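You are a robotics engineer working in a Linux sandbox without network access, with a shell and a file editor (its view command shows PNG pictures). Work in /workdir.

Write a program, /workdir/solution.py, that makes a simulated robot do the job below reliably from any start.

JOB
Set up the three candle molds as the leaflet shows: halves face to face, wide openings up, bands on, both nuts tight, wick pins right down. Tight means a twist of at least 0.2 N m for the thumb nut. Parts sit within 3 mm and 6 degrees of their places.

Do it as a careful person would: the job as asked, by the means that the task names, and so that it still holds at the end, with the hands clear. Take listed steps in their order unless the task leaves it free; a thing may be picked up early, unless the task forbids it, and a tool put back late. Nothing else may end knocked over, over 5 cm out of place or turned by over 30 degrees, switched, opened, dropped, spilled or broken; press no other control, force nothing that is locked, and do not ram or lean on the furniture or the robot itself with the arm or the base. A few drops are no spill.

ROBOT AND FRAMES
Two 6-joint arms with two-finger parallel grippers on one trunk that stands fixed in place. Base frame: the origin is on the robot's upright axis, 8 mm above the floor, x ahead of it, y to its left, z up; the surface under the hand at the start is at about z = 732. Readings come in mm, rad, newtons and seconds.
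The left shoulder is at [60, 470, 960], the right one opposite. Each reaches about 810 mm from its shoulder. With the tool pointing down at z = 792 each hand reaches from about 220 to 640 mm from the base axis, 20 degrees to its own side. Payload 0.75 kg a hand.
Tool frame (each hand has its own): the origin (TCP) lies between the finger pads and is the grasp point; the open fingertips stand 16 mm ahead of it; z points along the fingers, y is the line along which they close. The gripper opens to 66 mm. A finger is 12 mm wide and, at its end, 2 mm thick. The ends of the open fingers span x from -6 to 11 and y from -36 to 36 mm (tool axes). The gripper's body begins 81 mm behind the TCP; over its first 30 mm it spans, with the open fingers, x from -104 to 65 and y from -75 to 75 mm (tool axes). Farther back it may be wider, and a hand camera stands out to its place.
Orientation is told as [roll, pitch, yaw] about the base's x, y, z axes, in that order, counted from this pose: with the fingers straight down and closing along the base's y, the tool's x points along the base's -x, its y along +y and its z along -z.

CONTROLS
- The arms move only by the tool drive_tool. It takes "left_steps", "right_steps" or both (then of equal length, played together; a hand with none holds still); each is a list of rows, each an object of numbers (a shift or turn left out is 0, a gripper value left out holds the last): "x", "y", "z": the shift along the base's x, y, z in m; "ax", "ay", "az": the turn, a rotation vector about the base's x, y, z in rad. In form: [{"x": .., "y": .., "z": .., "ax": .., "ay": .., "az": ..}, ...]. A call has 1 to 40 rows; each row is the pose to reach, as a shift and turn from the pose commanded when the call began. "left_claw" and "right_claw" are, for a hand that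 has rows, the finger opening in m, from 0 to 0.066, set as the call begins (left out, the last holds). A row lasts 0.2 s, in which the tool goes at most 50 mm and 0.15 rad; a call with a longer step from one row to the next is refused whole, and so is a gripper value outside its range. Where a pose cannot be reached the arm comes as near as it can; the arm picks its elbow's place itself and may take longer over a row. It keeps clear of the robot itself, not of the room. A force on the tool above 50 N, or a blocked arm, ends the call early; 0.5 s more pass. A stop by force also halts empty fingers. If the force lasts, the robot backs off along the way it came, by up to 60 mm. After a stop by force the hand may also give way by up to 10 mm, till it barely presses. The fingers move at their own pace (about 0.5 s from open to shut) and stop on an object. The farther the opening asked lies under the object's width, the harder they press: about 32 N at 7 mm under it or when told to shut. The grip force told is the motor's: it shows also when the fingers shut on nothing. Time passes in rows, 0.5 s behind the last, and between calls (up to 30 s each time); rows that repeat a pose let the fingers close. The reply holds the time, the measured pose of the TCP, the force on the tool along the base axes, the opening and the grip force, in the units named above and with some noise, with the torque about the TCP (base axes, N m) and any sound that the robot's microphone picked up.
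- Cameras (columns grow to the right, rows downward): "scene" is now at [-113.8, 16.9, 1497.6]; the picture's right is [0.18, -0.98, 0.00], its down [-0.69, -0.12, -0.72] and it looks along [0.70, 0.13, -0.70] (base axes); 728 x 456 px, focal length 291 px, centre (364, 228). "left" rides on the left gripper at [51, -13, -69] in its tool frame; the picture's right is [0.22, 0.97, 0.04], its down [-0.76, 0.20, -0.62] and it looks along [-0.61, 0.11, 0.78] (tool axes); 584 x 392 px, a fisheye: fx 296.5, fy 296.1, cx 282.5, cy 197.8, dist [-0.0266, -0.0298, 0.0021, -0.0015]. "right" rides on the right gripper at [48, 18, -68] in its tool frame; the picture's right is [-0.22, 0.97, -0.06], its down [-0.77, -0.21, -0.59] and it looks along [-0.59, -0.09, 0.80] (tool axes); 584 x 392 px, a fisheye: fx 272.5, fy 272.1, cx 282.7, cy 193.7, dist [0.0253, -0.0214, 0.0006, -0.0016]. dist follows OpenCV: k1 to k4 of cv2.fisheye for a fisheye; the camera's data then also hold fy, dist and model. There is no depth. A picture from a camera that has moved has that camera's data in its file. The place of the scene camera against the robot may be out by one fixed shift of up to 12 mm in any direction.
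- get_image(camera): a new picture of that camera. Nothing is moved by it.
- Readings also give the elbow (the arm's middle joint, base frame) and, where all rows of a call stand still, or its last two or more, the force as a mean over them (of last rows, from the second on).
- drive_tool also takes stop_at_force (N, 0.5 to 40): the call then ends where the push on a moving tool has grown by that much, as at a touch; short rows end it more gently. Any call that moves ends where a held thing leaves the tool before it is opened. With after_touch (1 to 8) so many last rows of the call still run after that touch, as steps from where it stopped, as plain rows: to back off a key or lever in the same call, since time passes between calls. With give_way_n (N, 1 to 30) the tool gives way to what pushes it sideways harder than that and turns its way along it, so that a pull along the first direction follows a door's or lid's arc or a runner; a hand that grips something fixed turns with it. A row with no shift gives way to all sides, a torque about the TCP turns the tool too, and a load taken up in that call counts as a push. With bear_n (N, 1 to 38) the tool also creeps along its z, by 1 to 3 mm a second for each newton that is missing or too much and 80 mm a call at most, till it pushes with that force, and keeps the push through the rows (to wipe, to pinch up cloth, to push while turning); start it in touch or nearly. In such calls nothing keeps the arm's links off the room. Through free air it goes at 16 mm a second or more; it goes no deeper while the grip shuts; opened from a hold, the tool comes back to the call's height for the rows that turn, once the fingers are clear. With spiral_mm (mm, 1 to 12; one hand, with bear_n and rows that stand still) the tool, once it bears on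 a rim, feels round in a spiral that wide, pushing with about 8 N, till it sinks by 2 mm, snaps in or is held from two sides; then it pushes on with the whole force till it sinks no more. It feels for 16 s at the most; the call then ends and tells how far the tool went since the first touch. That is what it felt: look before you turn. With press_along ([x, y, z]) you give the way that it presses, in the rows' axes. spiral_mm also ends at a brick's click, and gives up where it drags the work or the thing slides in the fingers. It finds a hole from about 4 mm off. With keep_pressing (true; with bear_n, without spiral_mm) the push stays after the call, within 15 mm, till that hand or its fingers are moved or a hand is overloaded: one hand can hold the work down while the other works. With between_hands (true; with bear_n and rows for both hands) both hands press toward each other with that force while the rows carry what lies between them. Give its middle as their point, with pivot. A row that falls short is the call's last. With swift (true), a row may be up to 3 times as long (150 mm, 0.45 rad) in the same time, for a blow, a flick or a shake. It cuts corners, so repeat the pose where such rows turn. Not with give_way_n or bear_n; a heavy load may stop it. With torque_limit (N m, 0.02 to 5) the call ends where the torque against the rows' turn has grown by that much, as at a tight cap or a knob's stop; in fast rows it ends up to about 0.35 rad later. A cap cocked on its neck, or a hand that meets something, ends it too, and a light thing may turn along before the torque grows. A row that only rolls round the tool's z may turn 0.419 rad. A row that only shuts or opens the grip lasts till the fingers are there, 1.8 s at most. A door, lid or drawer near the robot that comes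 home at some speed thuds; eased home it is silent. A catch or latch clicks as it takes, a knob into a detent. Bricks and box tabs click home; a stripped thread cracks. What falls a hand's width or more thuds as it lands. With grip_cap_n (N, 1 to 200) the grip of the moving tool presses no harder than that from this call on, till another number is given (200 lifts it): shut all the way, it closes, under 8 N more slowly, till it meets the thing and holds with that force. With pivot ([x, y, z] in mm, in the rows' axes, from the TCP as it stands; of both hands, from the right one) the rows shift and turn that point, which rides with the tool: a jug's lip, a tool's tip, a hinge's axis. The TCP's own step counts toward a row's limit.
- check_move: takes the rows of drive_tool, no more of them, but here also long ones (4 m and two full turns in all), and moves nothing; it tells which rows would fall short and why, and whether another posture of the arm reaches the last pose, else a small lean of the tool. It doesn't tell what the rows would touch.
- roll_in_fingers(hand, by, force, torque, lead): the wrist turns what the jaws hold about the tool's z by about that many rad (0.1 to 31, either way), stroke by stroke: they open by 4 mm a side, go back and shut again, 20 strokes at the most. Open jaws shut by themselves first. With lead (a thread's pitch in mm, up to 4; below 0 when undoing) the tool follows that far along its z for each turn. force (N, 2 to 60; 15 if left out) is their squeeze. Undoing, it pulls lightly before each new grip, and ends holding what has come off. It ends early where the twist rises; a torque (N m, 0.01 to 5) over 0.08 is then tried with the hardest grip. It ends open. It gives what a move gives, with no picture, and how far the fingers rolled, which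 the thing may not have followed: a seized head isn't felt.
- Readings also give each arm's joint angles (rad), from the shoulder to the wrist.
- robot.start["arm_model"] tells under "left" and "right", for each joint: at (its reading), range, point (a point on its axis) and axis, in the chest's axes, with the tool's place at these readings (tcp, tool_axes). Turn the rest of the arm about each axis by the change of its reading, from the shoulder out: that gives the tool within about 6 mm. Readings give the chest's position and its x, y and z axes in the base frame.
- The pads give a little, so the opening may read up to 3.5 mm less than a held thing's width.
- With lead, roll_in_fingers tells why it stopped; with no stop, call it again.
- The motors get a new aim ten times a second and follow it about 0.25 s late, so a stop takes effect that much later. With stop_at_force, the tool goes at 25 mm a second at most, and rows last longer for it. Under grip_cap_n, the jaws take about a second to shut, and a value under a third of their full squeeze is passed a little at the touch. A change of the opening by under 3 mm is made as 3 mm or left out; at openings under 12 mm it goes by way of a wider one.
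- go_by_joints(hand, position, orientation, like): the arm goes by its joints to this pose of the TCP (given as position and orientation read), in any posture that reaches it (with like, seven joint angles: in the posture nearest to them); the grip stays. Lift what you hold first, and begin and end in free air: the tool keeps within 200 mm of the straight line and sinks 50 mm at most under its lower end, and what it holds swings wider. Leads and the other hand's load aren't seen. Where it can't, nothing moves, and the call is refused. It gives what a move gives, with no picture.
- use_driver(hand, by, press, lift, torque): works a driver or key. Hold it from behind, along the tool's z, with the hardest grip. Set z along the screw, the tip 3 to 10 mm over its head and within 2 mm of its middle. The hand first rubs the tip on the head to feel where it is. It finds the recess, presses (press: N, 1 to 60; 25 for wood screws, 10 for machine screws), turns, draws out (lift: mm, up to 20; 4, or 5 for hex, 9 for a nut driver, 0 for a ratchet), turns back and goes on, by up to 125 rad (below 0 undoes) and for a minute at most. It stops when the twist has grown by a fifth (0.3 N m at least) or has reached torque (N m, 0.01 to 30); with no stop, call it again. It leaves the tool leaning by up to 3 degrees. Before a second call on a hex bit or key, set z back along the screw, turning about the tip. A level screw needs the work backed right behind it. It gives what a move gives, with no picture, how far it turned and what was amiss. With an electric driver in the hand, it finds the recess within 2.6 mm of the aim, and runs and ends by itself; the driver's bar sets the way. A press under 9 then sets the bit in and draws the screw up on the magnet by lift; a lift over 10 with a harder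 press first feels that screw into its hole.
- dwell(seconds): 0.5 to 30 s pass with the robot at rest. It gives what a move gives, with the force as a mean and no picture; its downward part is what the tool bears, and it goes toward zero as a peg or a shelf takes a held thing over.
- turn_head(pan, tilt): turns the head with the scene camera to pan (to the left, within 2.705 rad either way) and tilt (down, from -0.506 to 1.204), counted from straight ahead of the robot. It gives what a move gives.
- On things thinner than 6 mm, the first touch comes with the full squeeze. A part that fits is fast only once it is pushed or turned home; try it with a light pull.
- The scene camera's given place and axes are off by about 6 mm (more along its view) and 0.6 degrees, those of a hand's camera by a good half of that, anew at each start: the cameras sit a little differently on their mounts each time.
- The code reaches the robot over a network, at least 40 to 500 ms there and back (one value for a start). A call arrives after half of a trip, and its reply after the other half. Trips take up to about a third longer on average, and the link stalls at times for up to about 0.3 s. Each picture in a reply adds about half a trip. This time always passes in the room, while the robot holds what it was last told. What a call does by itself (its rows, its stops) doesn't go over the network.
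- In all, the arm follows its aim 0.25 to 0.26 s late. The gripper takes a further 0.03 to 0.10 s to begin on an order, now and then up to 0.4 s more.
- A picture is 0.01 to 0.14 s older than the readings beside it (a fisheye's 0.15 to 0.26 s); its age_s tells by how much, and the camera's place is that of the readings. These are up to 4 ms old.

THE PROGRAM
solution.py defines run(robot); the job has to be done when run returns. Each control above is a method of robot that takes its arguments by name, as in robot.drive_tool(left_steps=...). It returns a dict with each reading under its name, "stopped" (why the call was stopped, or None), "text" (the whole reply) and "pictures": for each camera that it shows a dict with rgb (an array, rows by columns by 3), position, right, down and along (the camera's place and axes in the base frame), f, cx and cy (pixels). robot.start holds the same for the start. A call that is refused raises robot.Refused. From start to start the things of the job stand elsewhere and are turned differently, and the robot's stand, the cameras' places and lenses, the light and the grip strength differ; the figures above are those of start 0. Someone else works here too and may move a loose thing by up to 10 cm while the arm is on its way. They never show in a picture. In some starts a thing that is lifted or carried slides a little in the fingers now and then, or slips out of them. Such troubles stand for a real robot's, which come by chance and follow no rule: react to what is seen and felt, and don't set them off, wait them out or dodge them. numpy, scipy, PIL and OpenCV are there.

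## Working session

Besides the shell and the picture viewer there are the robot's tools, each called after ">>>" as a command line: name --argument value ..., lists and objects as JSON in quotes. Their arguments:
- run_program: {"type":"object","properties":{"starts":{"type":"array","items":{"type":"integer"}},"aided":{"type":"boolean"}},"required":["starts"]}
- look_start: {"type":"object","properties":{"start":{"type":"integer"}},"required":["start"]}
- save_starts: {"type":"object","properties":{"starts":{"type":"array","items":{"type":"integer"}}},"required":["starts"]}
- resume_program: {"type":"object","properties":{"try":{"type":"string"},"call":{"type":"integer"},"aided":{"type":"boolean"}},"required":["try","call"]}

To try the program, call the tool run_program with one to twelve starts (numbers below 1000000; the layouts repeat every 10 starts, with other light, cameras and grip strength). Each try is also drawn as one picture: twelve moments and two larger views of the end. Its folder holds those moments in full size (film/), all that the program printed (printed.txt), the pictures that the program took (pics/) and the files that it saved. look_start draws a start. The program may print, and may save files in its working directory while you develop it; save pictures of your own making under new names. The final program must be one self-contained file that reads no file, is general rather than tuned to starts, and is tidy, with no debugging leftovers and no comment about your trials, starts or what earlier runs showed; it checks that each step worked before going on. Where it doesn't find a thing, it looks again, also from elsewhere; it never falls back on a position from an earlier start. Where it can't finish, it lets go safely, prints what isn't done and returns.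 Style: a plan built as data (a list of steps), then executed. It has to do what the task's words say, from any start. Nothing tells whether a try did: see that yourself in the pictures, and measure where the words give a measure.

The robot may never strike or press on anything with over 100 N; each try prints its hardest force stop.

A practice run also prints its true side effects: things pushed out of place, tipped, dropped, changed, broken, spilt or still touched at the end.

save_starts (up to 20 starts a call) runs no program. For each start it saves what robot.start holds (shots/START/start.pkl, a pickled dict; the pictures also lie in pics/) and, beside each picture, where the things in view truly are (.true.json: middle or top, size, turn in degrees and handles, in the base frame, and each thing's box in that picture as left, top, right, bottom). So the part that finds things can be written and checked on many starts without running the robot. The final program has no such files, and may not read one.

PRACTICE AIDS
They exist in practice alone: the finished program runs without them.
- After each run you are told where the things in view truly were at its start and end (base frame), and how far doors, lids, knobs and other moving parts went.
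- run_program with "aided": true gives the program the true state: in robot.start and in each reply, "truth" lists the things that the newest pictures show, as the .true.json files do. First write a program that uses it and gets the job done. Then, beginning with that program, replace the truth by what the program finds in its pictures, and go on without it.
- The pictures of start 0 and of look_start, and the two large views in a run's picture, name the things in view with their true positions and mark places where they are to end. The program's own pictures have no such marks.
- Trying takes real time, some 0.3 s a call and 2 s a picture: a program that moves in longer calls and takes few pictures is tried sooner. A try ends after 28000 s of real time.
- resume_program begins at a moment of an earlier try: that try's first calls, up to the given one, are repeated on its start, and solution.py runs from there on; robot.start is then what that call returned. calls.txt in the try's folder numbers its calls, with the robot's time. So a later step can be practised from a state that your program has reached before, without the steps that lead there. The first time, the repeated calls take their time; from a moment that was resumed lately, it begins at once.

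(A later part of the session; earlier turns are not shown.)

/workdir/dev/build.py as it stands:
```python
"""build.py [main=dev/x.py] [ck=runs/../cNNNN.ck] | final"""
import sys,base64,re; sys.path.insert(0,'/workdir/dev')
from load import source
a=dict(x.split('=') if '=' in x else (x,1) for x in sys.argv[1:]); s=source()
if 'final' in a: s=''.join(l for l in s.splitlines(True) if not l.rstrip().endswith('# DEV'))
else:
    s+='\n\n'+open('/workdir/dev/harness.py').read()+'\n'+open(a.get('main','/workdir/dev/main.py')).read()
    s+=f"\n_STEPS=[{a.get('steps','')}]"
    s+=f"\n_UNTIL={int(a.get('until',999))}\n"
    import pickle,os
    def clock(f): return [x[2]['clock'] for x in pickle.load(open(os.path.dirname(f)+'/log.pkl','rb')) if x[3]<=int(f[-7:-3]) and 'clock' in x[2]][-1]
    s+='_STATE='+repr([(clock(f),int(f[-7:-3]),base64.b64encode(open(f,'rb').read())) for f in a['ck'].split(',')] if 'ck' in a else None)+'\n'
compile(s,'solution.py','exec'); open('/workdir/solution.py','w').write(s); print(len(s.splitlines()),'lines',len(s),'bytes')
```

```bash
cd /workdir && cat src/j_job.py
```

```text
# --------------------------------------------------------------------------
# The steps of the job
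# --------------------------------------------------------------------------

# A part's place on the base: where its origin goes, its heading, the height at which it first meets the other parts,
# and how far beside its place it hovers, enters, and is pushed at the end.
Seat = namedtuple("Seat", "name place yaw entry beside", defaults=[(0, 0, 0)])
HOVER, SEAT_MM, SEAT_ANGLE = 12, 3, 6 * DEG
LIGHT_GRIP, HARD_GRIP = 10, 200
# Twists (N m) as read at the wrist, whose own friction makes up about 0.05 of them.
SNUG_TWIST, LEAST_TWIST, TIGHT_TWIST = 0.14, 0.28, 0.35
BASE_WEIGHT, STUD_GRIP = 11.5, 110


@lru_cache(None)
def column(x, y):
    return block((-x, -y, -200), (x, y, 200))


def strength(reach, wrist_reach):
    """How many newtons a hand can lift with its fingers and its wrist that far out from the shoulder."""
    return (13400 - 16 * wrist_reach) / reach - 3


def best_tilt(T, scale, enough):
    """How many newtons the arms can lift at the base's studs, and the tilted pose that shares the load to that end."""
    options = []
    for degrees in sorted(range(-18, 19, 3), key=abs):
        P = T @ turned(np.eye(4), degrees * DEG * Y, np.sign(degrees) * 150 * scale * X)
        studs = apply(P, scale * np.array([(x, 0, STUD_GRIP) for x in STUDS]))[:, :2]
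        shares = norm(studs[::-1] - apply(P, 12 * Z)[:2], axis=1) / norm(studs[1] - studs[0])
        reaches = norm(studs - ((60, 470), (60, -470)), axis=1)
        options.append((min(*(strength(reaches, reaches - 140) / shares), enough), P))
    return max(options, key=lambda option: option[0])


class Job(Hands):
    failed_lifts = 0

    def survey(self):
        """Find the hand cameras' mounts and the parts."""
        self.call("turn_head", pan=0.1, tilt=0.85)
        view = self.overview()
        for arm in self.arms:
            shots = [(View(self.robot.start["pictures"][arm.side]), self.robot.start[arm.side + "_gripper_width"]),
                     (self.picture(arm.side), arm.opening)]
            arm.camera.value = find_mount(shots, arm.camera.value)
            A = adjoint(inverse(arm.camera.value))
            arm.camera.loosen(A @ spread(0.4, 0.3) @ A.T)
        for name in ("plate", "bridge", "base"):
            if not self.loose(name):
                self.discover(view, self.head, name)
        self.find_base()
        self.middle = self.base.middle()[1]
        self.find_leaflet()
        self.sweep(LOOSE_KINDS)
        self.find_pin_block()

    def find_base(self):
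        """Its y is to point away from the robot."""
        self.search_for("base")
        self.base = self.loose("base")[0]
        if self.base.pose()[0, 1] < 0:
            self.base.relabel(rot(np.pi * Z))

    def find_leaflet(self):
        """The leaflet is the white card that leans back behind the base."""
        behind = apply(inverse(self.base.pose()), GRID)[..., 1] > 55
        white = GRID[ndimage.binary_opening((self.table_tones()[..., 2] > 0.25) & behind, iterations=2)]
        if len(white) > 100:
            R = max(turns(Z, *range(-20, 21)), key=lambda R: (white @ R[:, 0] < (white @ R[:, 0]).min() + 14).sum())
            x, y, _ = (white @ R).T
            ends = y[x < x.min() + 30].min() - 8, y[x < x.min() + 30].max() + 8
            corners = [(x.min() + back, end, self.kit.table + z) for end in ends
                       for back, z in ((-6, 0), (150, 0), (75, 330), (150, 330))]
            self.walls = [Solid(corners @ R.T)]
            note('leaflet', self.walls[0].corners[[0, 4], :2])  # DEV

    def find_pin_block(self):
        pins = sorted((part.middle() for part in self.loose("pin") if part.trust > 1), key=lambda p: p[1])
        if len(pins) > 1:
            along = unit((pins[-1] - pins[0]) * (1, 1, 0))
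            row = np.linspace(pins[0] - 22 * along, pins[-1] + 22 * along, 40) * (1, 1, 0) + (self.kit.table + 40) * Z
            self.pin_block = balls(np.vstack([row + aside * np.cross(Z, along) for aside in (-15, 0, 15)]), 0)

    def wood(self):
        """Points on the wooden boards and rests, with the piece of its rest that the plate may hide."""
        wood = GRID[self.table_tones()[..., 0] > 0.06] + (self.kit.table + 10) * Z
        for part in self.loose("nut") + self.loose("band"):
            wood = wood[norm(wood - part.middle(), axis=1) > part.shape.high[0] + 20]
        for plate in self.loose("plate"):
            wood = np.vstack([wood, apply(plate.pose(), plate.shape.points * (0.4, 1.4, 0))])
        return wood

    def footprint_gap(self, poses, points):
        """How near the base in any of these poses comes to the points, as seen from above."""
        footprint = column(*self.base.shape.high[:2].round())
        return min(footprint.placed(T).distance(points[:, :3]).min(initial=99) for T in poses)

    def working_place(self, wood):
        """Where the base is to stand: close to the robot, where both hands reach it from above."""
        places = [pose((x, y, self.kit.table), rot(-np.pi / 2 * Z)) for x in (264, 254) for y in (15, 35, -5)]
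        return max(places, key=lambda T: min(self.footprint_gap([T], wood), 15))

    def base_lies_flat(self):
        return apply(self.base.pose(), self.base.shape.corners * (1, 1, 0))[:, 2].max() < self.kit.table + 4

    def base_within_reach(self):
        T = self.base.pose()
        near = abs(T[0, 3] - 259) < 17 and abs(T[1, 3] - 15) < 35
        return near and angle(T[:3, 1], X) < 5 * DEG and self.base_lies_flat()

    def lifting_place(self, wood, others):
        """Where to slide the base so that the arms can lift it, and the parts that are in the way."""
        start, need = self.base.pose(), BASE_WEIGHT + 2 + 2 * self.failed_lifts
        bother = 1 / (1 + 3 * self.failed_lifts)
        clouds = ([wood] + [part.cloud() for part in others]
                  + [np.linspace(*wall.corners[[0, 4]]) for wall in self.walls])
        margins = [min(self.footprint_gap([start], cloud) - 1, 3 + 7 * bother) for cloud in clouds]
        best = best_tilt(start, self.kit.scale, need)[0] + 0.4 * bother, start, []
        for size in np.geomspace(1, 0.1, 1500):
            T = (start if size > 0.5 else best[1]) @ exp(size * chance.normal(0, (45, 45, 0, 0, 0, 0.3)))
            step = log(inverse(start) @ T)
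            merit = best_tilt(T, self.kit.scale, need)[0] - bother * (norm(step[:2]) + 150 * abs(step[5])) / 300
            if merit > best[0]:
                way = between(start, T, 4)
                met = [self.footprint_gap(way, cloud) < margin for cloud, margin in zip(clouds, margins)]
                blocking = list(itertools.compress(others, met[1:]))
                merit -= 1.5 * bother * len(blocking)
                if len(blocking) == sum(met) and merit > best[0]:
                    best = merit, T, blocking
        note('  lifting place', best[0], log(inverse(start) @ best[1]) * (1, 1, 0, 0, 0, 57), [p.name for p in best[2]])  # DEV
        return best[1:]

    def bring_base(self):
        """Clear the working place and carry the base there; where it is too heavy to lift, first slide it nearer."""
        slid = False
        for arm in filter(self.held, self.arms):
            self.put_away(arm)
        for _ in range(12):
            if self.base_within_reach():
                return
            self.find_lost()
            wood, others = self.wood(), [part for part in self.loose() if part is not self.base]
            goal = self.working_place(wood)
            may_slide = not slid and self.base_lies_flat()
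            place, blocking = self.lifting_place(wood, others) if may_slide else (self.base.pose(), [])
            blocking += [part for part in others if self.footprint_gap([goal], part.cloud()) < 20
                         or self.footprint_gap([goal], part.middle()[None]) < (80 if part.name == "bridge" else 55)
                         or part.name == "half" and self.footprint_gap(between(place, goal, 9)[1:], part.cloud()) < 25]
            if blocking:
                lane = Solid(np.vstack([column(215, 95).placed(T).corners for T in (goal, place)]))
                self.set_aside(blocking[0], lane)
            elif np.allclose(place, self.base.pose()):
                Carrying(self, self.base_way(goal, others), (STUD_GRIP,), BASE_WEIGHT).run()
            else:
                Carrying(self, between(self.base.pose(), place, 3), (50, 85, STUD_GRIP), BASE_WEIGHT / 3).run()
                slid = True
        raise Trouble("the base doesn't get to its working place")

    def base_way(self, goal, others):
        """The poses through which the base is carried: tilted toward the weaker arm at first, and just high enough."""
        start = self.base.pose()
        stops = between(best_tilt(start, self.kit.scale, 1.6 * BASE_WEIGHT)[1], goal, 5)
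        top = max([30] + [part.cloud()[:, 2].max() - self.kit.table for part in others
                          if self.footprint_gap(between(start, goal, 9)[1:], part.cloud()) < 25])
        lows = [apply(T, self.base.shape.corners)[:, 2].min() - self.kit.table for T in stops]
        note('  tilt', angle(stops[0][:3, 2], Z) / DEG, 'top', top)  # DEV
        return ([start, shifted(stops[0], 12 * Z)] + [shifted(T, (top + 28 - low) * Z) for T, low in zip(stops, lows)]
                + [shifted(goal, 5 * Z)])

    def look_at_base(self):
        """Look at it with each free hand's camera; gives what was made out of it and of the parts that it bears."""
        seen = set()
        for arm in self.free_arms(self.base.middle()):
            points = apply(self.base.pose(), np.array([(x, 0, 70) for x in SOCKETS]))
            if self.face([arm], points, 250, 50, Y, self.parts):
                seen |= self.made_out(self.look(arm, self.base)[1])
        return seen

    def made_out(self, fits):
        return {part for part in [self.base] + self.seated() if part in fits and fits[part].good()}

    def seat_pose(self, seat):
        return pose(self.kit.scale * np.array(seat.place), rot(seat.yaw * DEG * Z))

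    def occupant(self, seat):
        return next((part for part in self.seated() if part.seat == seat), None)

    def sits_in(self, part, seat):
        """Whether the part's top is where the seat wants it.

        A nut may be farther down its stud, and a band, which its mold half hides, may seem farther off.
        """
        T, handling = inverse(self.seat_pose(seat)) @ part.seen_from(self.base)[0], HANDLING[part.name]
        tops = self.kit.scale * np.array(handling.keys) + part.shape.high[2] * Z
        floor = (-np.inf, -np.inf, 0 if part.name == "nut" and T[2, 3] > -12 else -np.inf)
        miss = min(norm(np.maximum(apply(T, tops) - tops @ R.T, floor), axis=1).max() for R in handling.alike)
        note('  sits', part.name, apply(T, tops) - tops, rotvec(T[:3, :3]) / DEG)  # DEV
        return max(miss / SEAT_MM, angle(T[:3, 2], Z) / SEAT_ANGLE) < (1.5 if part.name == "band" else 1)

    def confirm(self, part, arm=None):
        """Make sure by eye that a part sits in its seat; if not, it and what it holds up count as loose again."""
        for slope in (None, 55, 35)[arm is None:]:
            if slope:
                part.shake(2, 3, apply(part.pose(), part.shape.high[2] * Z))
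                points = apply(part.pose(), part.shape.points[part.shape.points[:, 2] > part.shape.high[2] - 15][::6])
                arm = self.face(self.free_arms(part.middle()), points, max(170, 1.6 * part.shape.high[0]), slope,
                                ignoring=[part])
            fit = arm and self.look(arm, part)[1].get(part)
            if fit and fit.good() and self.sits_in(part, part.seat):
                return True
        mold = part.seat.place[0] if part.name == "half" else None
        for other in self.seated():
            if other is part or other.seat.place[0] == mold and other.seat.place[1] <= 0:
                other.unseat()
        return False

    def check_molds(self, suspects):
        """Make sure of these seated parts, unless the plate covers them; tells whether they all sit right."""
        return bool(self.seated("plate")) or all([self.confirm(part) for part in suspects if part.seat])

    def allow_for_play(self):
        """The base may have been nudged, and each part may lie anywhere within the play of its seat."""
        self.base.shake((1, 1, 0.1), (0.02, 0.02, 0.3), self.base.pose()[:3, 3])
        for part in self.seated():
            if part.name != "nut":
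                part.value = self.seat_pose(part.seat)
                part.renew(0 * part.own(), spread(*HANDLING[part.name].play))

    def strays(self):
        """The loose parts that lie on the base or against it, the halves last."""
        over = block(self.base.shape.low, self.base.shape.high + 99 * Z).placed(self.base.pose())
        return [part for part in sorted(self.loose(), key=lambda part: part.name == "half")
                if part is not self.base and part.trust > 0 and over.distance(part.cloud()[:, :3]).min() < 3]

    def clear_base(self, seat):
        """Take the loose parts off the base, but for one of the seat's kind, which may turn out to sit in it."""
        for part in self.strays():
            if part in self.parts and self.inspect(part) and part.name == seat.name and self.sits_in(part, seat):
                part.attach(self.base)
                part.seat = seat
                return
        self.find_lost()
        for part in self.strays():
            if part in self.parts and (part.name != seat.name or len(self.strays()) > 1):
                self.set_aside(part, None)

    def fit(self, seat):
        """Fetch a part and put it in its seat."""
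        arm = next(filter(self.held, self.arms), None)
        if arm and (self.held(arm).name != seat.name or self.strays()):
            arm = self.put_away(arm)
        if self.strays():
            self.clear_base(seat)
        if not self.occupant(seat):
            goal, lift = self.base.pose() @ self.seat_pose(seat), seat.entry * self.kit.scale + HOVER
            arm = arm or self.fetch(seat.name, goal, lift, self.strays())
            checkpoint(self, 'holding')  # DEV
            (PinInsertion if seat.name == "pin" else Insertion)(self, arm, seat).run()

    def run_down(self, seat):
        Screwing(self, seat).run_down()

    def touch_down(self, seat):
        Screwing(self, seat).turn_till(SNUG_TWIST)

    def tighten(self, seat):
        Screwing(self, seat).turn_till(TIGHT_TWIST)

    def recover(self, setbacks):
        """Take stock after a step went wrong; where it keeps going wrong, the hand begins afresh."""
        for arm in self.arms:
            if not self.held(arm):
                self.set_fingers({arm: max(arm.opening + SPARE_OPENING, 30)}, grip_cap_n=HARD_GRIP)
            elif not self.check_load(arm) or setbacks % (4 if self.held(arm).name == "pin" else 2) == 0:
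                self.put_away(arm)
        if setbacks % 3 == 0:
< truncated lines 279-298 >
...f.arms):
                with suppress(Trouble):
                    way_out(arm)
        for arm in sorted(self.arms, key=lambda arm: -arm.pose()[2, 3]):
            with suppress(Trouble):
                self.park(arm)


class Carrying:
    """Moving the base through some poses with both hands, which hold its studs and bear that many newtons."""

    def __init__(self, job, way, heights, load):
        self.job, self.way, self.load = job, way, load
        self.grips = {arm: self.best_grip(arm, x, heights) for arm, x in zip(job.arms, STUDS)}

    def best_grip(self, arm, x, heights):
        """Of the grips that do for the whole way, the one that leaves the arm the most strength."""
        room, best = Room(self.job, [self.job.base]), (0, None)
        for grip in grips([(x, 0, z) for z in heights], range(0, 360, 10), 8, range(30, 80, 7), depth=8, ways=[1]):
            tools = [grip.tool(T, self.job.kit.scale, 0) for T in self.way]
            reaches = [norm((backed(tools[1], mm)[:3, 3] - arm.shoulder)[:2]) for mm in (0, arm.hand)]
            rating = (max(strength(*reaches), 1) * heights[0] / grip.point[2]
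                      * ramp(arm.path_slack([arm.joints(T) for T in tools]), 0, 0.12))
            if rating > best[0]:
                path = [arm.joints(P) for T0, T1 in zip(tools, tools[1:]) for P in between(T0, T1, 3)]
                rating *= ramp(min(room.rate(arm, tools[0], 30, 0), room.rate(arm, tools[-1], 30, 0)), 0, 0.5)
                rating *= ramp(min(room.gap(arm, q, open_hand(8)) for q in path), 0, 15) * (arm.path_slack(path) > 0.05)
                best = max(best, (rating, grip), key=lambda pair: pair[0])
        note('  stud grip', arm.side, best[0], best[1] and (best[1].tool(self.way[0], 1)[:3, 2].round(2).tolist(), best[1].point[2]))  # DEV
        if best[1] is None:
            raise Trouble("the base's studs can't be reached")
        return best[1]

    def tools(self, T):
        return {arm: grip.tool(T, self.job.kit.scale, 0) for arm, grip in self.grips.items()}

    def take(self):
        job, base = self.job, self.job.base
        for arm, T in self.tools(base.pose()).items():
            job.travel(arm, backed(T, BACK_OFF), 40)
        for arm in job.arms:
            fit = job.look(arm, base)[1].get(base)
            if fit and not fit.good():
                raise Trouble("the base isn't where it was")
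        for arm, T in self.tools(base.pose()).items():
            job.reach_in(arm, T)
        job.set_fingers(dict.fromkeys(job.arms, 0))

    def go(self, T):
        job, tools = self.job, self.tools(T)
        for _ in range(3):
            if min(arm.opening for arm in job.arms) < 3:
                raise Trouble("a stud isn't in the fingers")
            count = int(max(norm((arm.pose() - tools[arm])[:3, 3]) for arm in job.arms) / 10) + 2
            job.move({arm: [arm.joints(P) for P in between(arm.pose(), tools[arm], count)[1:]] for arm in job.arms})
            note('  carry', *[arm.pose()[:3, 3] - tools[arm][:3, 3] for arm in job.arms], *[arm.trim[1] * 1000 for arm in job.arms])  # DEV
            if max((tools[arm] - arm.pose())[2, 3] for arm in job.arms) < 7:
                return
        job.failed_lifts += 1
        raise Trouble("the base is too heavy this far out")

    def leave(self, T):
        """Let the base down at T, or else straight down onto whatever is under it."""
        job, tools = self.job, self.tools(self.way[-1] if T is None else T)
        if T is None:
            left, right = (apply(arm.pose(), TIP - 8 * Z) for arm in job.arms)
            T = pose((left + right) / 2, rot(heading(right - left) * Z))
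            tools = {arm: shifted(arm.pose(), (tools[arm] - arm.pose())[2, 3] * Z) for arm in job.arms}
            job.base.rest_at(shifted(T, (job.kit.table + 10 - T[2, 3]) * Z), 20, 6, fallen=True)
        elif T is self.way[0]:
            job.base.shake((8, 8, 0.2), (0.05, 0.05, 3), T[:3, 3])
        else:
            job.base.rest_at(T, 8, 3)
        for arm in job.arms:
            arm.load, arm.trim = 0, np.zeros(6)
        with suppress(Trouble):
            job.play({arm: np.linspace(arm.command, arm.commands([arm.joints(tools[arm])])[0], 12) for arm in job.arms})
        job.set_fingers(dict.fromkeys(job.arms, 40))
        job.move({arm: arm.line(arm.pose(), backed(arm.pose(), BACK_OFF)) for arm in job.arms})

    def run(self):
        job, end = self.job, self.way[0]
        self.take()
        correction = (job.base.pose() - self.way[0])[:3, 3]
        try:
            for arm in job.arms:
                arm.load = self.load / 2
            for T, share in zip(self.way[1:], np.linspace(1, 0, len(self.way) - 1)):
                if norm((T - self.way[0])[:2, 3]) > 20:
                    end = None
                self.go(shifted(T, share * correction))
            end = shifted(T, (job.kit.table - T[2, 3]) * Z)
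        finally:
            self.leave(end)
        if not job.look_at_base():
            raise Trouble("the base isn't where it was put")


class Insertion:
    """Putting the held part into its seat. Places are told from the seat, along the axes of the part that guides it."""

    # SURE: how well (mm) its place has to be known; SWING: by how many degrees the hand's own camera may misjudge it;
    # STRAY: how far (mm) it may slide aside on the way down; PRESS: how far (mm) past its seat it is driven;
    # SHORT: how high (mm) over its seat it may be let go; PECKS: how often it is aimed anew.
    GUIDE, SURE, SWING, STRAY, PRESS, SHORT, PECKS = "base", 0.6, 0, 9, 4, SEAT_MM, 12

    def __init__(self, job, arm, seat):
        self.job, self.arm, self.seat, self.part = job, arm, seat, job.held(arm)
        self.entry = seat.entry * job.kit.scale
        self.keys = job.kit.scale * np.array(HANDLING[seat.name].keys)
        self.guide = (job.seated(self.GUIDE) + [job.base])[0]
        self.check_load()
        job.allow_for_play()
        goal = job.base.pose() @ job.seat_pose(seat)
        self.part.relabel((inverse(job.best_turn(arm, goal, self.entry + HOVER)) @ goal)[:3, :3])
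        self.goal = inverse(self.guide.pose()) @ goal

    def tool(self, *offset):
        """The tool pose that puts the part that far from its seat."""
        return self.guide.pose() @ shifted(self.goal, offset) @ inverse(self.part.value)

    def offsets(self):
        return apply(self.part.seen_from(self.guide)[0], self.keys) - apply(self.goal, self.keys)

    def height(self):
        return self.offsets()[:, 2].mean()

    def doubt(self):
        """The key point that is least well known against the guide: how badly, along which way, and where it is."""
        T, J = self.part.seen_from(self.guide)
        R, doubts = self.part.pose()[:3, :3], []
        for key in self.keys:
            K = (R @ np.c_[np.eye(3), -skew(key)] @ J)[:2]
            values, vectors = np.linalg.eigh(K @ self.job.belief.cov @ K.T)
            doubts.append((np.sqrt(values[1]), np.r_[vectors[:, 1], 0], apply(self.part.pose(), key)))
        return max(doubts, key=lambda doubt: doubt[0])

    def check_load(self):
        if not self.job.check_load(self.arm):
            raise Trouble(f"the {self.part.name} isn't in the fingers as it should be")

    def sight(self):
        """Look with the hand's own camera, then with the other hand's till the part's place is well known."""
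        job, other = self.job, self.job.other(self.arm)
        self.check_load()
        self.part.slip(0, self.SWING, 0)
        for slope, enough in ((30, self.SURE), (30, self.SURE), (55, 5 * self.SURE), (15, 5 * self.SURE)):
            doubt, blind, key = self.doubt()
            note('  doubt', doubt, blind[:2], 'at', self.offsets())  # DEV
            points = key - HOVER / 2 * Z + np.array([(0, 0, 5), (0, 0, -3)])
            if doubt < enough or not job.face([other], points, 170, slope, blind, [self.part]):
                break
            job.look(other, self.part)
        if job.base in job.fits and not job.made_out(job.fits):
            raise Trouble("the base isn't where it was")
        if norm(other.pose()[:3, 3] - self.part.middle()) < 330:
            job.park(other)

    def sink(self, x, y):
        """Go down in short pushes as far as the part goes; gives the height that is left."""
        while True:
            height = min(self.height(), self.entry)
            push = 6 if height > self.entry - 4 else 12
            self.job.glide(self.arm, self.tool(x, y, max(height - push, -self.PRESS)), push / 3, gain=0)
            note('  sink', self.offsets())  # DEV
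            if norm(self.offsets().mean(0)[:2] - (x, y)) > self.STRAY:
                return self.entry
            if self.height() > height - 3 or self.height() < 2:
                return self.height()

    def enter(self):
        """Aim and go down; where the part lands on a rim, lift it and aim again."""
        job, arm, part = self.job, self.arm, self.part
        hover, aside, _ = self.seat.beside
        job.travel(arm, self.tool(0, hover, self.entry + HOVER))
        for attempt in range(self.PECKS):
            if attempt % 2 == 0:
                self.sight()
            x, y = chance.normal(0, min(0.1 * attempt, 0.6), 2)
            job.settle(arm, self.tool(x, y + aside, self.entry + 4), apply(part.value, self.keys))
            note('  settled', self.offsets(), 'attempt', attempt + 1)  # DEV
            if self.sink(x, y + aside) < self.SHORT:
                return
            job.glide(arm, self.tool(x, y + aside, self.entry + 6), 4)
            part.shake(0.3, 1, arm.pose()[:3, 3])
        raise Trouble(f"the {part.name} doesn't go in")

    def finish(self):
        job, arm = self.job, self.arm
        _, aside, home = self.seat.beside
        if home != aside:
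            job.glide(arm, self.tool(0, aside, 3), 2, gain=0)
            job.glide(arm, self.tool(0, home, 3), 2, gain=0)
        job.glide(arm, self.tool(0, home, -self.PRESS), 2, gain=0)
        note('  home', self.offsets())  # DEV
        job.let_go(arm, job.base)

    def run(self):
        job, part = self.job, self.part
        self.enter()
        self.finish()
        part.seat = self.seat
        if not job.confirm(part, self.arm):
            raise Trouble(f"the {part.name} doesn't sit right")
        if not job.check_molds([other for other, fit in job.fits.items() if fit.score < 0.45]):
            raise Trouble("another part has left its seat")


class PinInsertion(Insertion):
    GUIDE, SURE, SWING, STRAY, PRESS, SHORT, PECKS = "bridge", 0.5, 6, 5, 0, 10, 20


class Screwing:
    """Turning a nut on its stud, stroke by stroke."""

    # FEED: the thread's mm per rad; STROKE: the rad that the wrist turns in one go;
    # DOWN: how high (mm) over the bridge a nut that rests on it may seem to be.
    FEED, STROKE, DOWN = 1.25 / (2 * np.pi), 5.2, 3.5

    def __init__(self, job, seat):
        self.job, self.nut = job, job.occupant(seat)
        self.grip = HANDLING["nut"].fitting[0]
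        self.arm = job.free_arms(self.nut.middle())[0]
        job.park(job.other(self.arm))
        job.travel(self.arm, backed(self.arm.forward(self.posture()), BACK_OFF), self.grip.width + SPARE_OPENING)
        self.look()

    def height(self):
        return self.nut.value[2, 3] - BRIDGE_TOP * self.job.kit.scale

    def posture(self):
        """The joint angles at which a stroke begins."""
        scale = self.job.kit.scale
        T = self.job.base.pose() @ pose((scale * self.nut.seat.place[0], 0, scale * BRIDGE_TOP + max(self.height(), 0)))
        return np.r_[self.arm.joints(self.grip.tool(T, scale))[:5], -self.STROKE / 2]

    def look(self):
        self.nut.shake((0.1, 0.1, 0.4), 0.3)
        self.job.base.shake((1, 1, 0.1), (0.02, 0.02, 1), self.nut.middle())
        fits = self.job.look(self.arm, self.nut)[1]
        note('  nut', self.height(), 'base', self.job.base.pose()[:2, 3], heading(self.job.base.pose()[:, 0]) / DEG)  # DEV
        if self.nut not in self.job.made_out(fits):
            raise Trouble("the nut isn't where it was")

    def grasp(self, force):
        job, arm = self.job, self.arm
        job.play({arm: [arm.command - (self.STROKE / 2 + arm.angles()[5]) * np.eye(6)[5]]})
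        job.settle(arm, arm.forward(self.posture()), within=1.5)
        job.set_fingers({arm: 0}, 7, grip_cap_n=force)
        if abs(arm.opening + 1 - self.grip.width * job.kit.scale) > 6:
            raise Trouble("the fingers missed the nut")

    def release(self):
        eased = np.r_[self.arm.command[:5], self.arm.reading[5]]
        self.job.play({self.arm: [eased] * 4}, {self.arm: self.grip.width + SPARE_OPENING}, grip_cap_n=HARD_GRIP)
        self.look()

    def turn(self, by):
        arm, before = self.arm, self.arm.reading[5]
        self.job.play({arm: [arm.command + by * np.eye(6)[5]] * 2})
        self.nut.value = shifted(self.nut.value, (before - arm.reading[5]) * self.FEED * Z)
        note(f'  turned {arm.reading[5] - before:.3f} lag {arm.command[5] - arm.reading[5]:.3f} twist {arm.twist:.2f} open {arm.opening}')  # DEV

    def stroke(self, force, twist, most=STROKE):
        """Turn by some rad at most, in steps that shrink as the twist nears that much; gives the twist reached."""
        arm, twists, reached, step = self.arm, [0, 0], 0, 0.04
        self.grasp(force)
        while reached < twist and most > 0:
            self.turn(min(step, most))
            most -= step
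            twists = twists[-2:] + [arm.twist]
            reached = max(reached, np.mean(twists), arm.twist - 0.1)
            if reached > LEAST_TWIST and arm.twist < reached - 0.07:
                break
            felt = max(reached, *twists)
            if felt > 0.13:
                step = np.clip(twist - felt - 0.05, 0.03, 1.5 * step)
            else:
                step = min(max(0.25, self.height() - 2), 2 * step)
        self.release()
        return reached

    def leave(self):
        self.job.glide(self.arm, backed(self.arm.pose(), BACK_OFF), 8)
        if self.height() > self.DOWN:
            self.nut.unseat()
            raise Trouble("the nut doesn't run down")

    def run_down(self):
        """Stop a little over the bridge: pressing on one end alone would lever the other end up."""
        stuck = max(self.height() - 2, self.DOWN)
        for strokes in range(12):
            left = (self.height() - 0.9) / self.FEED
            if left < 1 or strokes == 5 and self.height() > stuck:
                break
            if self.stroke(LIGHT_GRIP, SNUG_TWIST, min(left, self.STROKE)) >= SNUG_TWIST or left < self.STROKE:
                break
        self.leave()

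    def turn_till(self, twist):
        """Turn till the twist is that much, or nearly so where the fingers keep slipping."""
        done = any(self.stroke(HARD_GRIP, twist) >= enough for enough in [twist] * 2 + [min(twist, LEAST_TWIST)] * 4)
        self.leave()
        if not done:
            raise Trouble("the nut doesn't get tight")
```

```bash
cd /workdir && python3 dev/build.py && cat src/k_plan.py && sed -n 275,302p src/j_job.py
```

```text
2690 lines 133791 bytes
# --------------------------------------------------------------------------
# The plan, in the leaflet's order, and its execution
# --------------------------------------------------------------------------

Step = namedtuple("Step", "title action seat", defaults=[None])
MOLDS = dict(zip(("left", "middle", "right"), SOCKETS))
NUTS = {side: Seat("nut", (x, 0, 140.4), 0, 7.6) for side, x in zip(HANDS, STUDS)}
PLAN = [
    Step("find the parts", Job.survey),
    Step("bring the base within reach", Job.bring_base),
    *(Step(f"stand the {mold} rear half in the base", Job.fit, Seat("half", (x, 9.8, 8), 0, 12, (-7, -7, 3)))
      for mold, x in MOLDS.items()),
    *(Step(f"stand the {mold} front half against it", Job.fit, Seat("half", (x, -9.5, 8), 180, 12, (-10, 0, 0)))
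      for mold, x in MOLDS.items()),
    *(Step(f"slide the {mold} band on", Job.fit, Seat("band", (x, 0, 74), 0, 24)) for mold, x in MOLDS.items()),
    Step("lay the pouring plate over the studs", Job.fit, Seat("plate", (0, 0, 98), 0, 50)),
    Step("set the pin bridge on the plate", Job.fit, Seat("bridge", (0, 0, 106), 0, 42)),
    Step("set the left nut on its stud", Job.fit, NUTS["left"]),
    Step("run the left nut down", Job.run_down, NUTS["left"]),
    Step("set the right nut on its stud", Job.fit, NUTS["right"]),
    Step("run the right nut down", Job.run_down, NUTS["right"]),
    Step("bring the right nut onto the bridge", Job.touch_down, NUTS["right"]),
    Step("tighten the left nut", Job.tighten, NUTS["left"]),
    Step("tighten the right nut", Job.tighten, NUTS["right"]),
    Step("check that the left nut is still tight", Job.tighten, NUTS["left"]),
    *(Step(f"push the {mold} wick pin right down", Job.fit, Seat("pin", (x, 0, 10), 0, 122))
      for mold, x in MOLDS.items()),
]
TRIES_PER_STEP, SETBACKS_IN_ALL = 12, 50


def still_holds(step, job):
    if step.action is Job.bring_base:
        return bool(job.seated()) or job.base_within_reach()
    return step.seat is None or job.occupant(step.seat) is not None


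def run(robot):
    job, done, setbacks, failed = Job(robot), set(), Counter(), None
    job, done = restore(job, done)  # DEV
    while max(setbacks.values(), default=0) < TRIES_PER_STEP and sum(setbacks.values()) < SETBACKS_IN_ALL:
        step = failed
        try:
            if failed:
                job.recover(setbacks[failed])
            done = {step for step in done if still_holds(step, job)}
            step = next((step for step in PLAN if step not in done), None)
            if step is None:
                break
            begin(job, step, done)  # DEV
            step.action(job, *[step.seat] * bool(step.seat))
            done.add(step)
            job.snags.clear()
            failed = None
        except (Trouble, ValueError, robot.Refused) as trouble:
            print(f"Setback in '{step.title}': {trouble}")
            note('SETBACK', _tb.format_exc(limit=-3) if isinstance(trouble, ValueError) else trouble)  # DEV
            setbacks[step] += 1
            failed = step
    job.withdraw()
    left = [step.title for step in PLAN if step not in done]
    print("Not done: " + "; ".join(left) if left else "The molds are set up.")
                self.set_fingers({arm: max(arm.opening + SPARE_OPENING, 30)}, grip_cap_n=HARD_GRIP)
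            elif not self.check_load(arm) or setbacks % (4 if self.held(arm).name == "pin" else 2) == 0:
                self.put_away(arm)
        if setbacks % 3 == 0:
            self.mirages.clear()
        if self.base is None:
            return
        for doubt in (4, 40):
            self.base.shake((doubt, doubt, 0.1), (0.02, 0.02, doubt / 5), self.base.pose()[:3, 3])
            seen = self.look_at_base()
            if any(KINDS[part.name].count == 1 for part in seen):
                break
        else:
            if self.seated():
                raise Trouble("the base can't be made out")
            self.drop(self.base)
            self.find_base()
        self.check_molds([part for part in self.seated() if part not in seen])
        self.find_lost()

    def withdraw(self):
        """Leave nothing in the fingers and take both hands away."""
        for way_out in (self.put_away, self.put_anyhow):
            for arm in filter(self.held, self.arms):
                with suppress(Trouble):
                    way_out(arm)
        for arm in sorted(self.arms, key=lambda arm: -arm.pose()[2, 3]):
            with suppress(Trouble):
```

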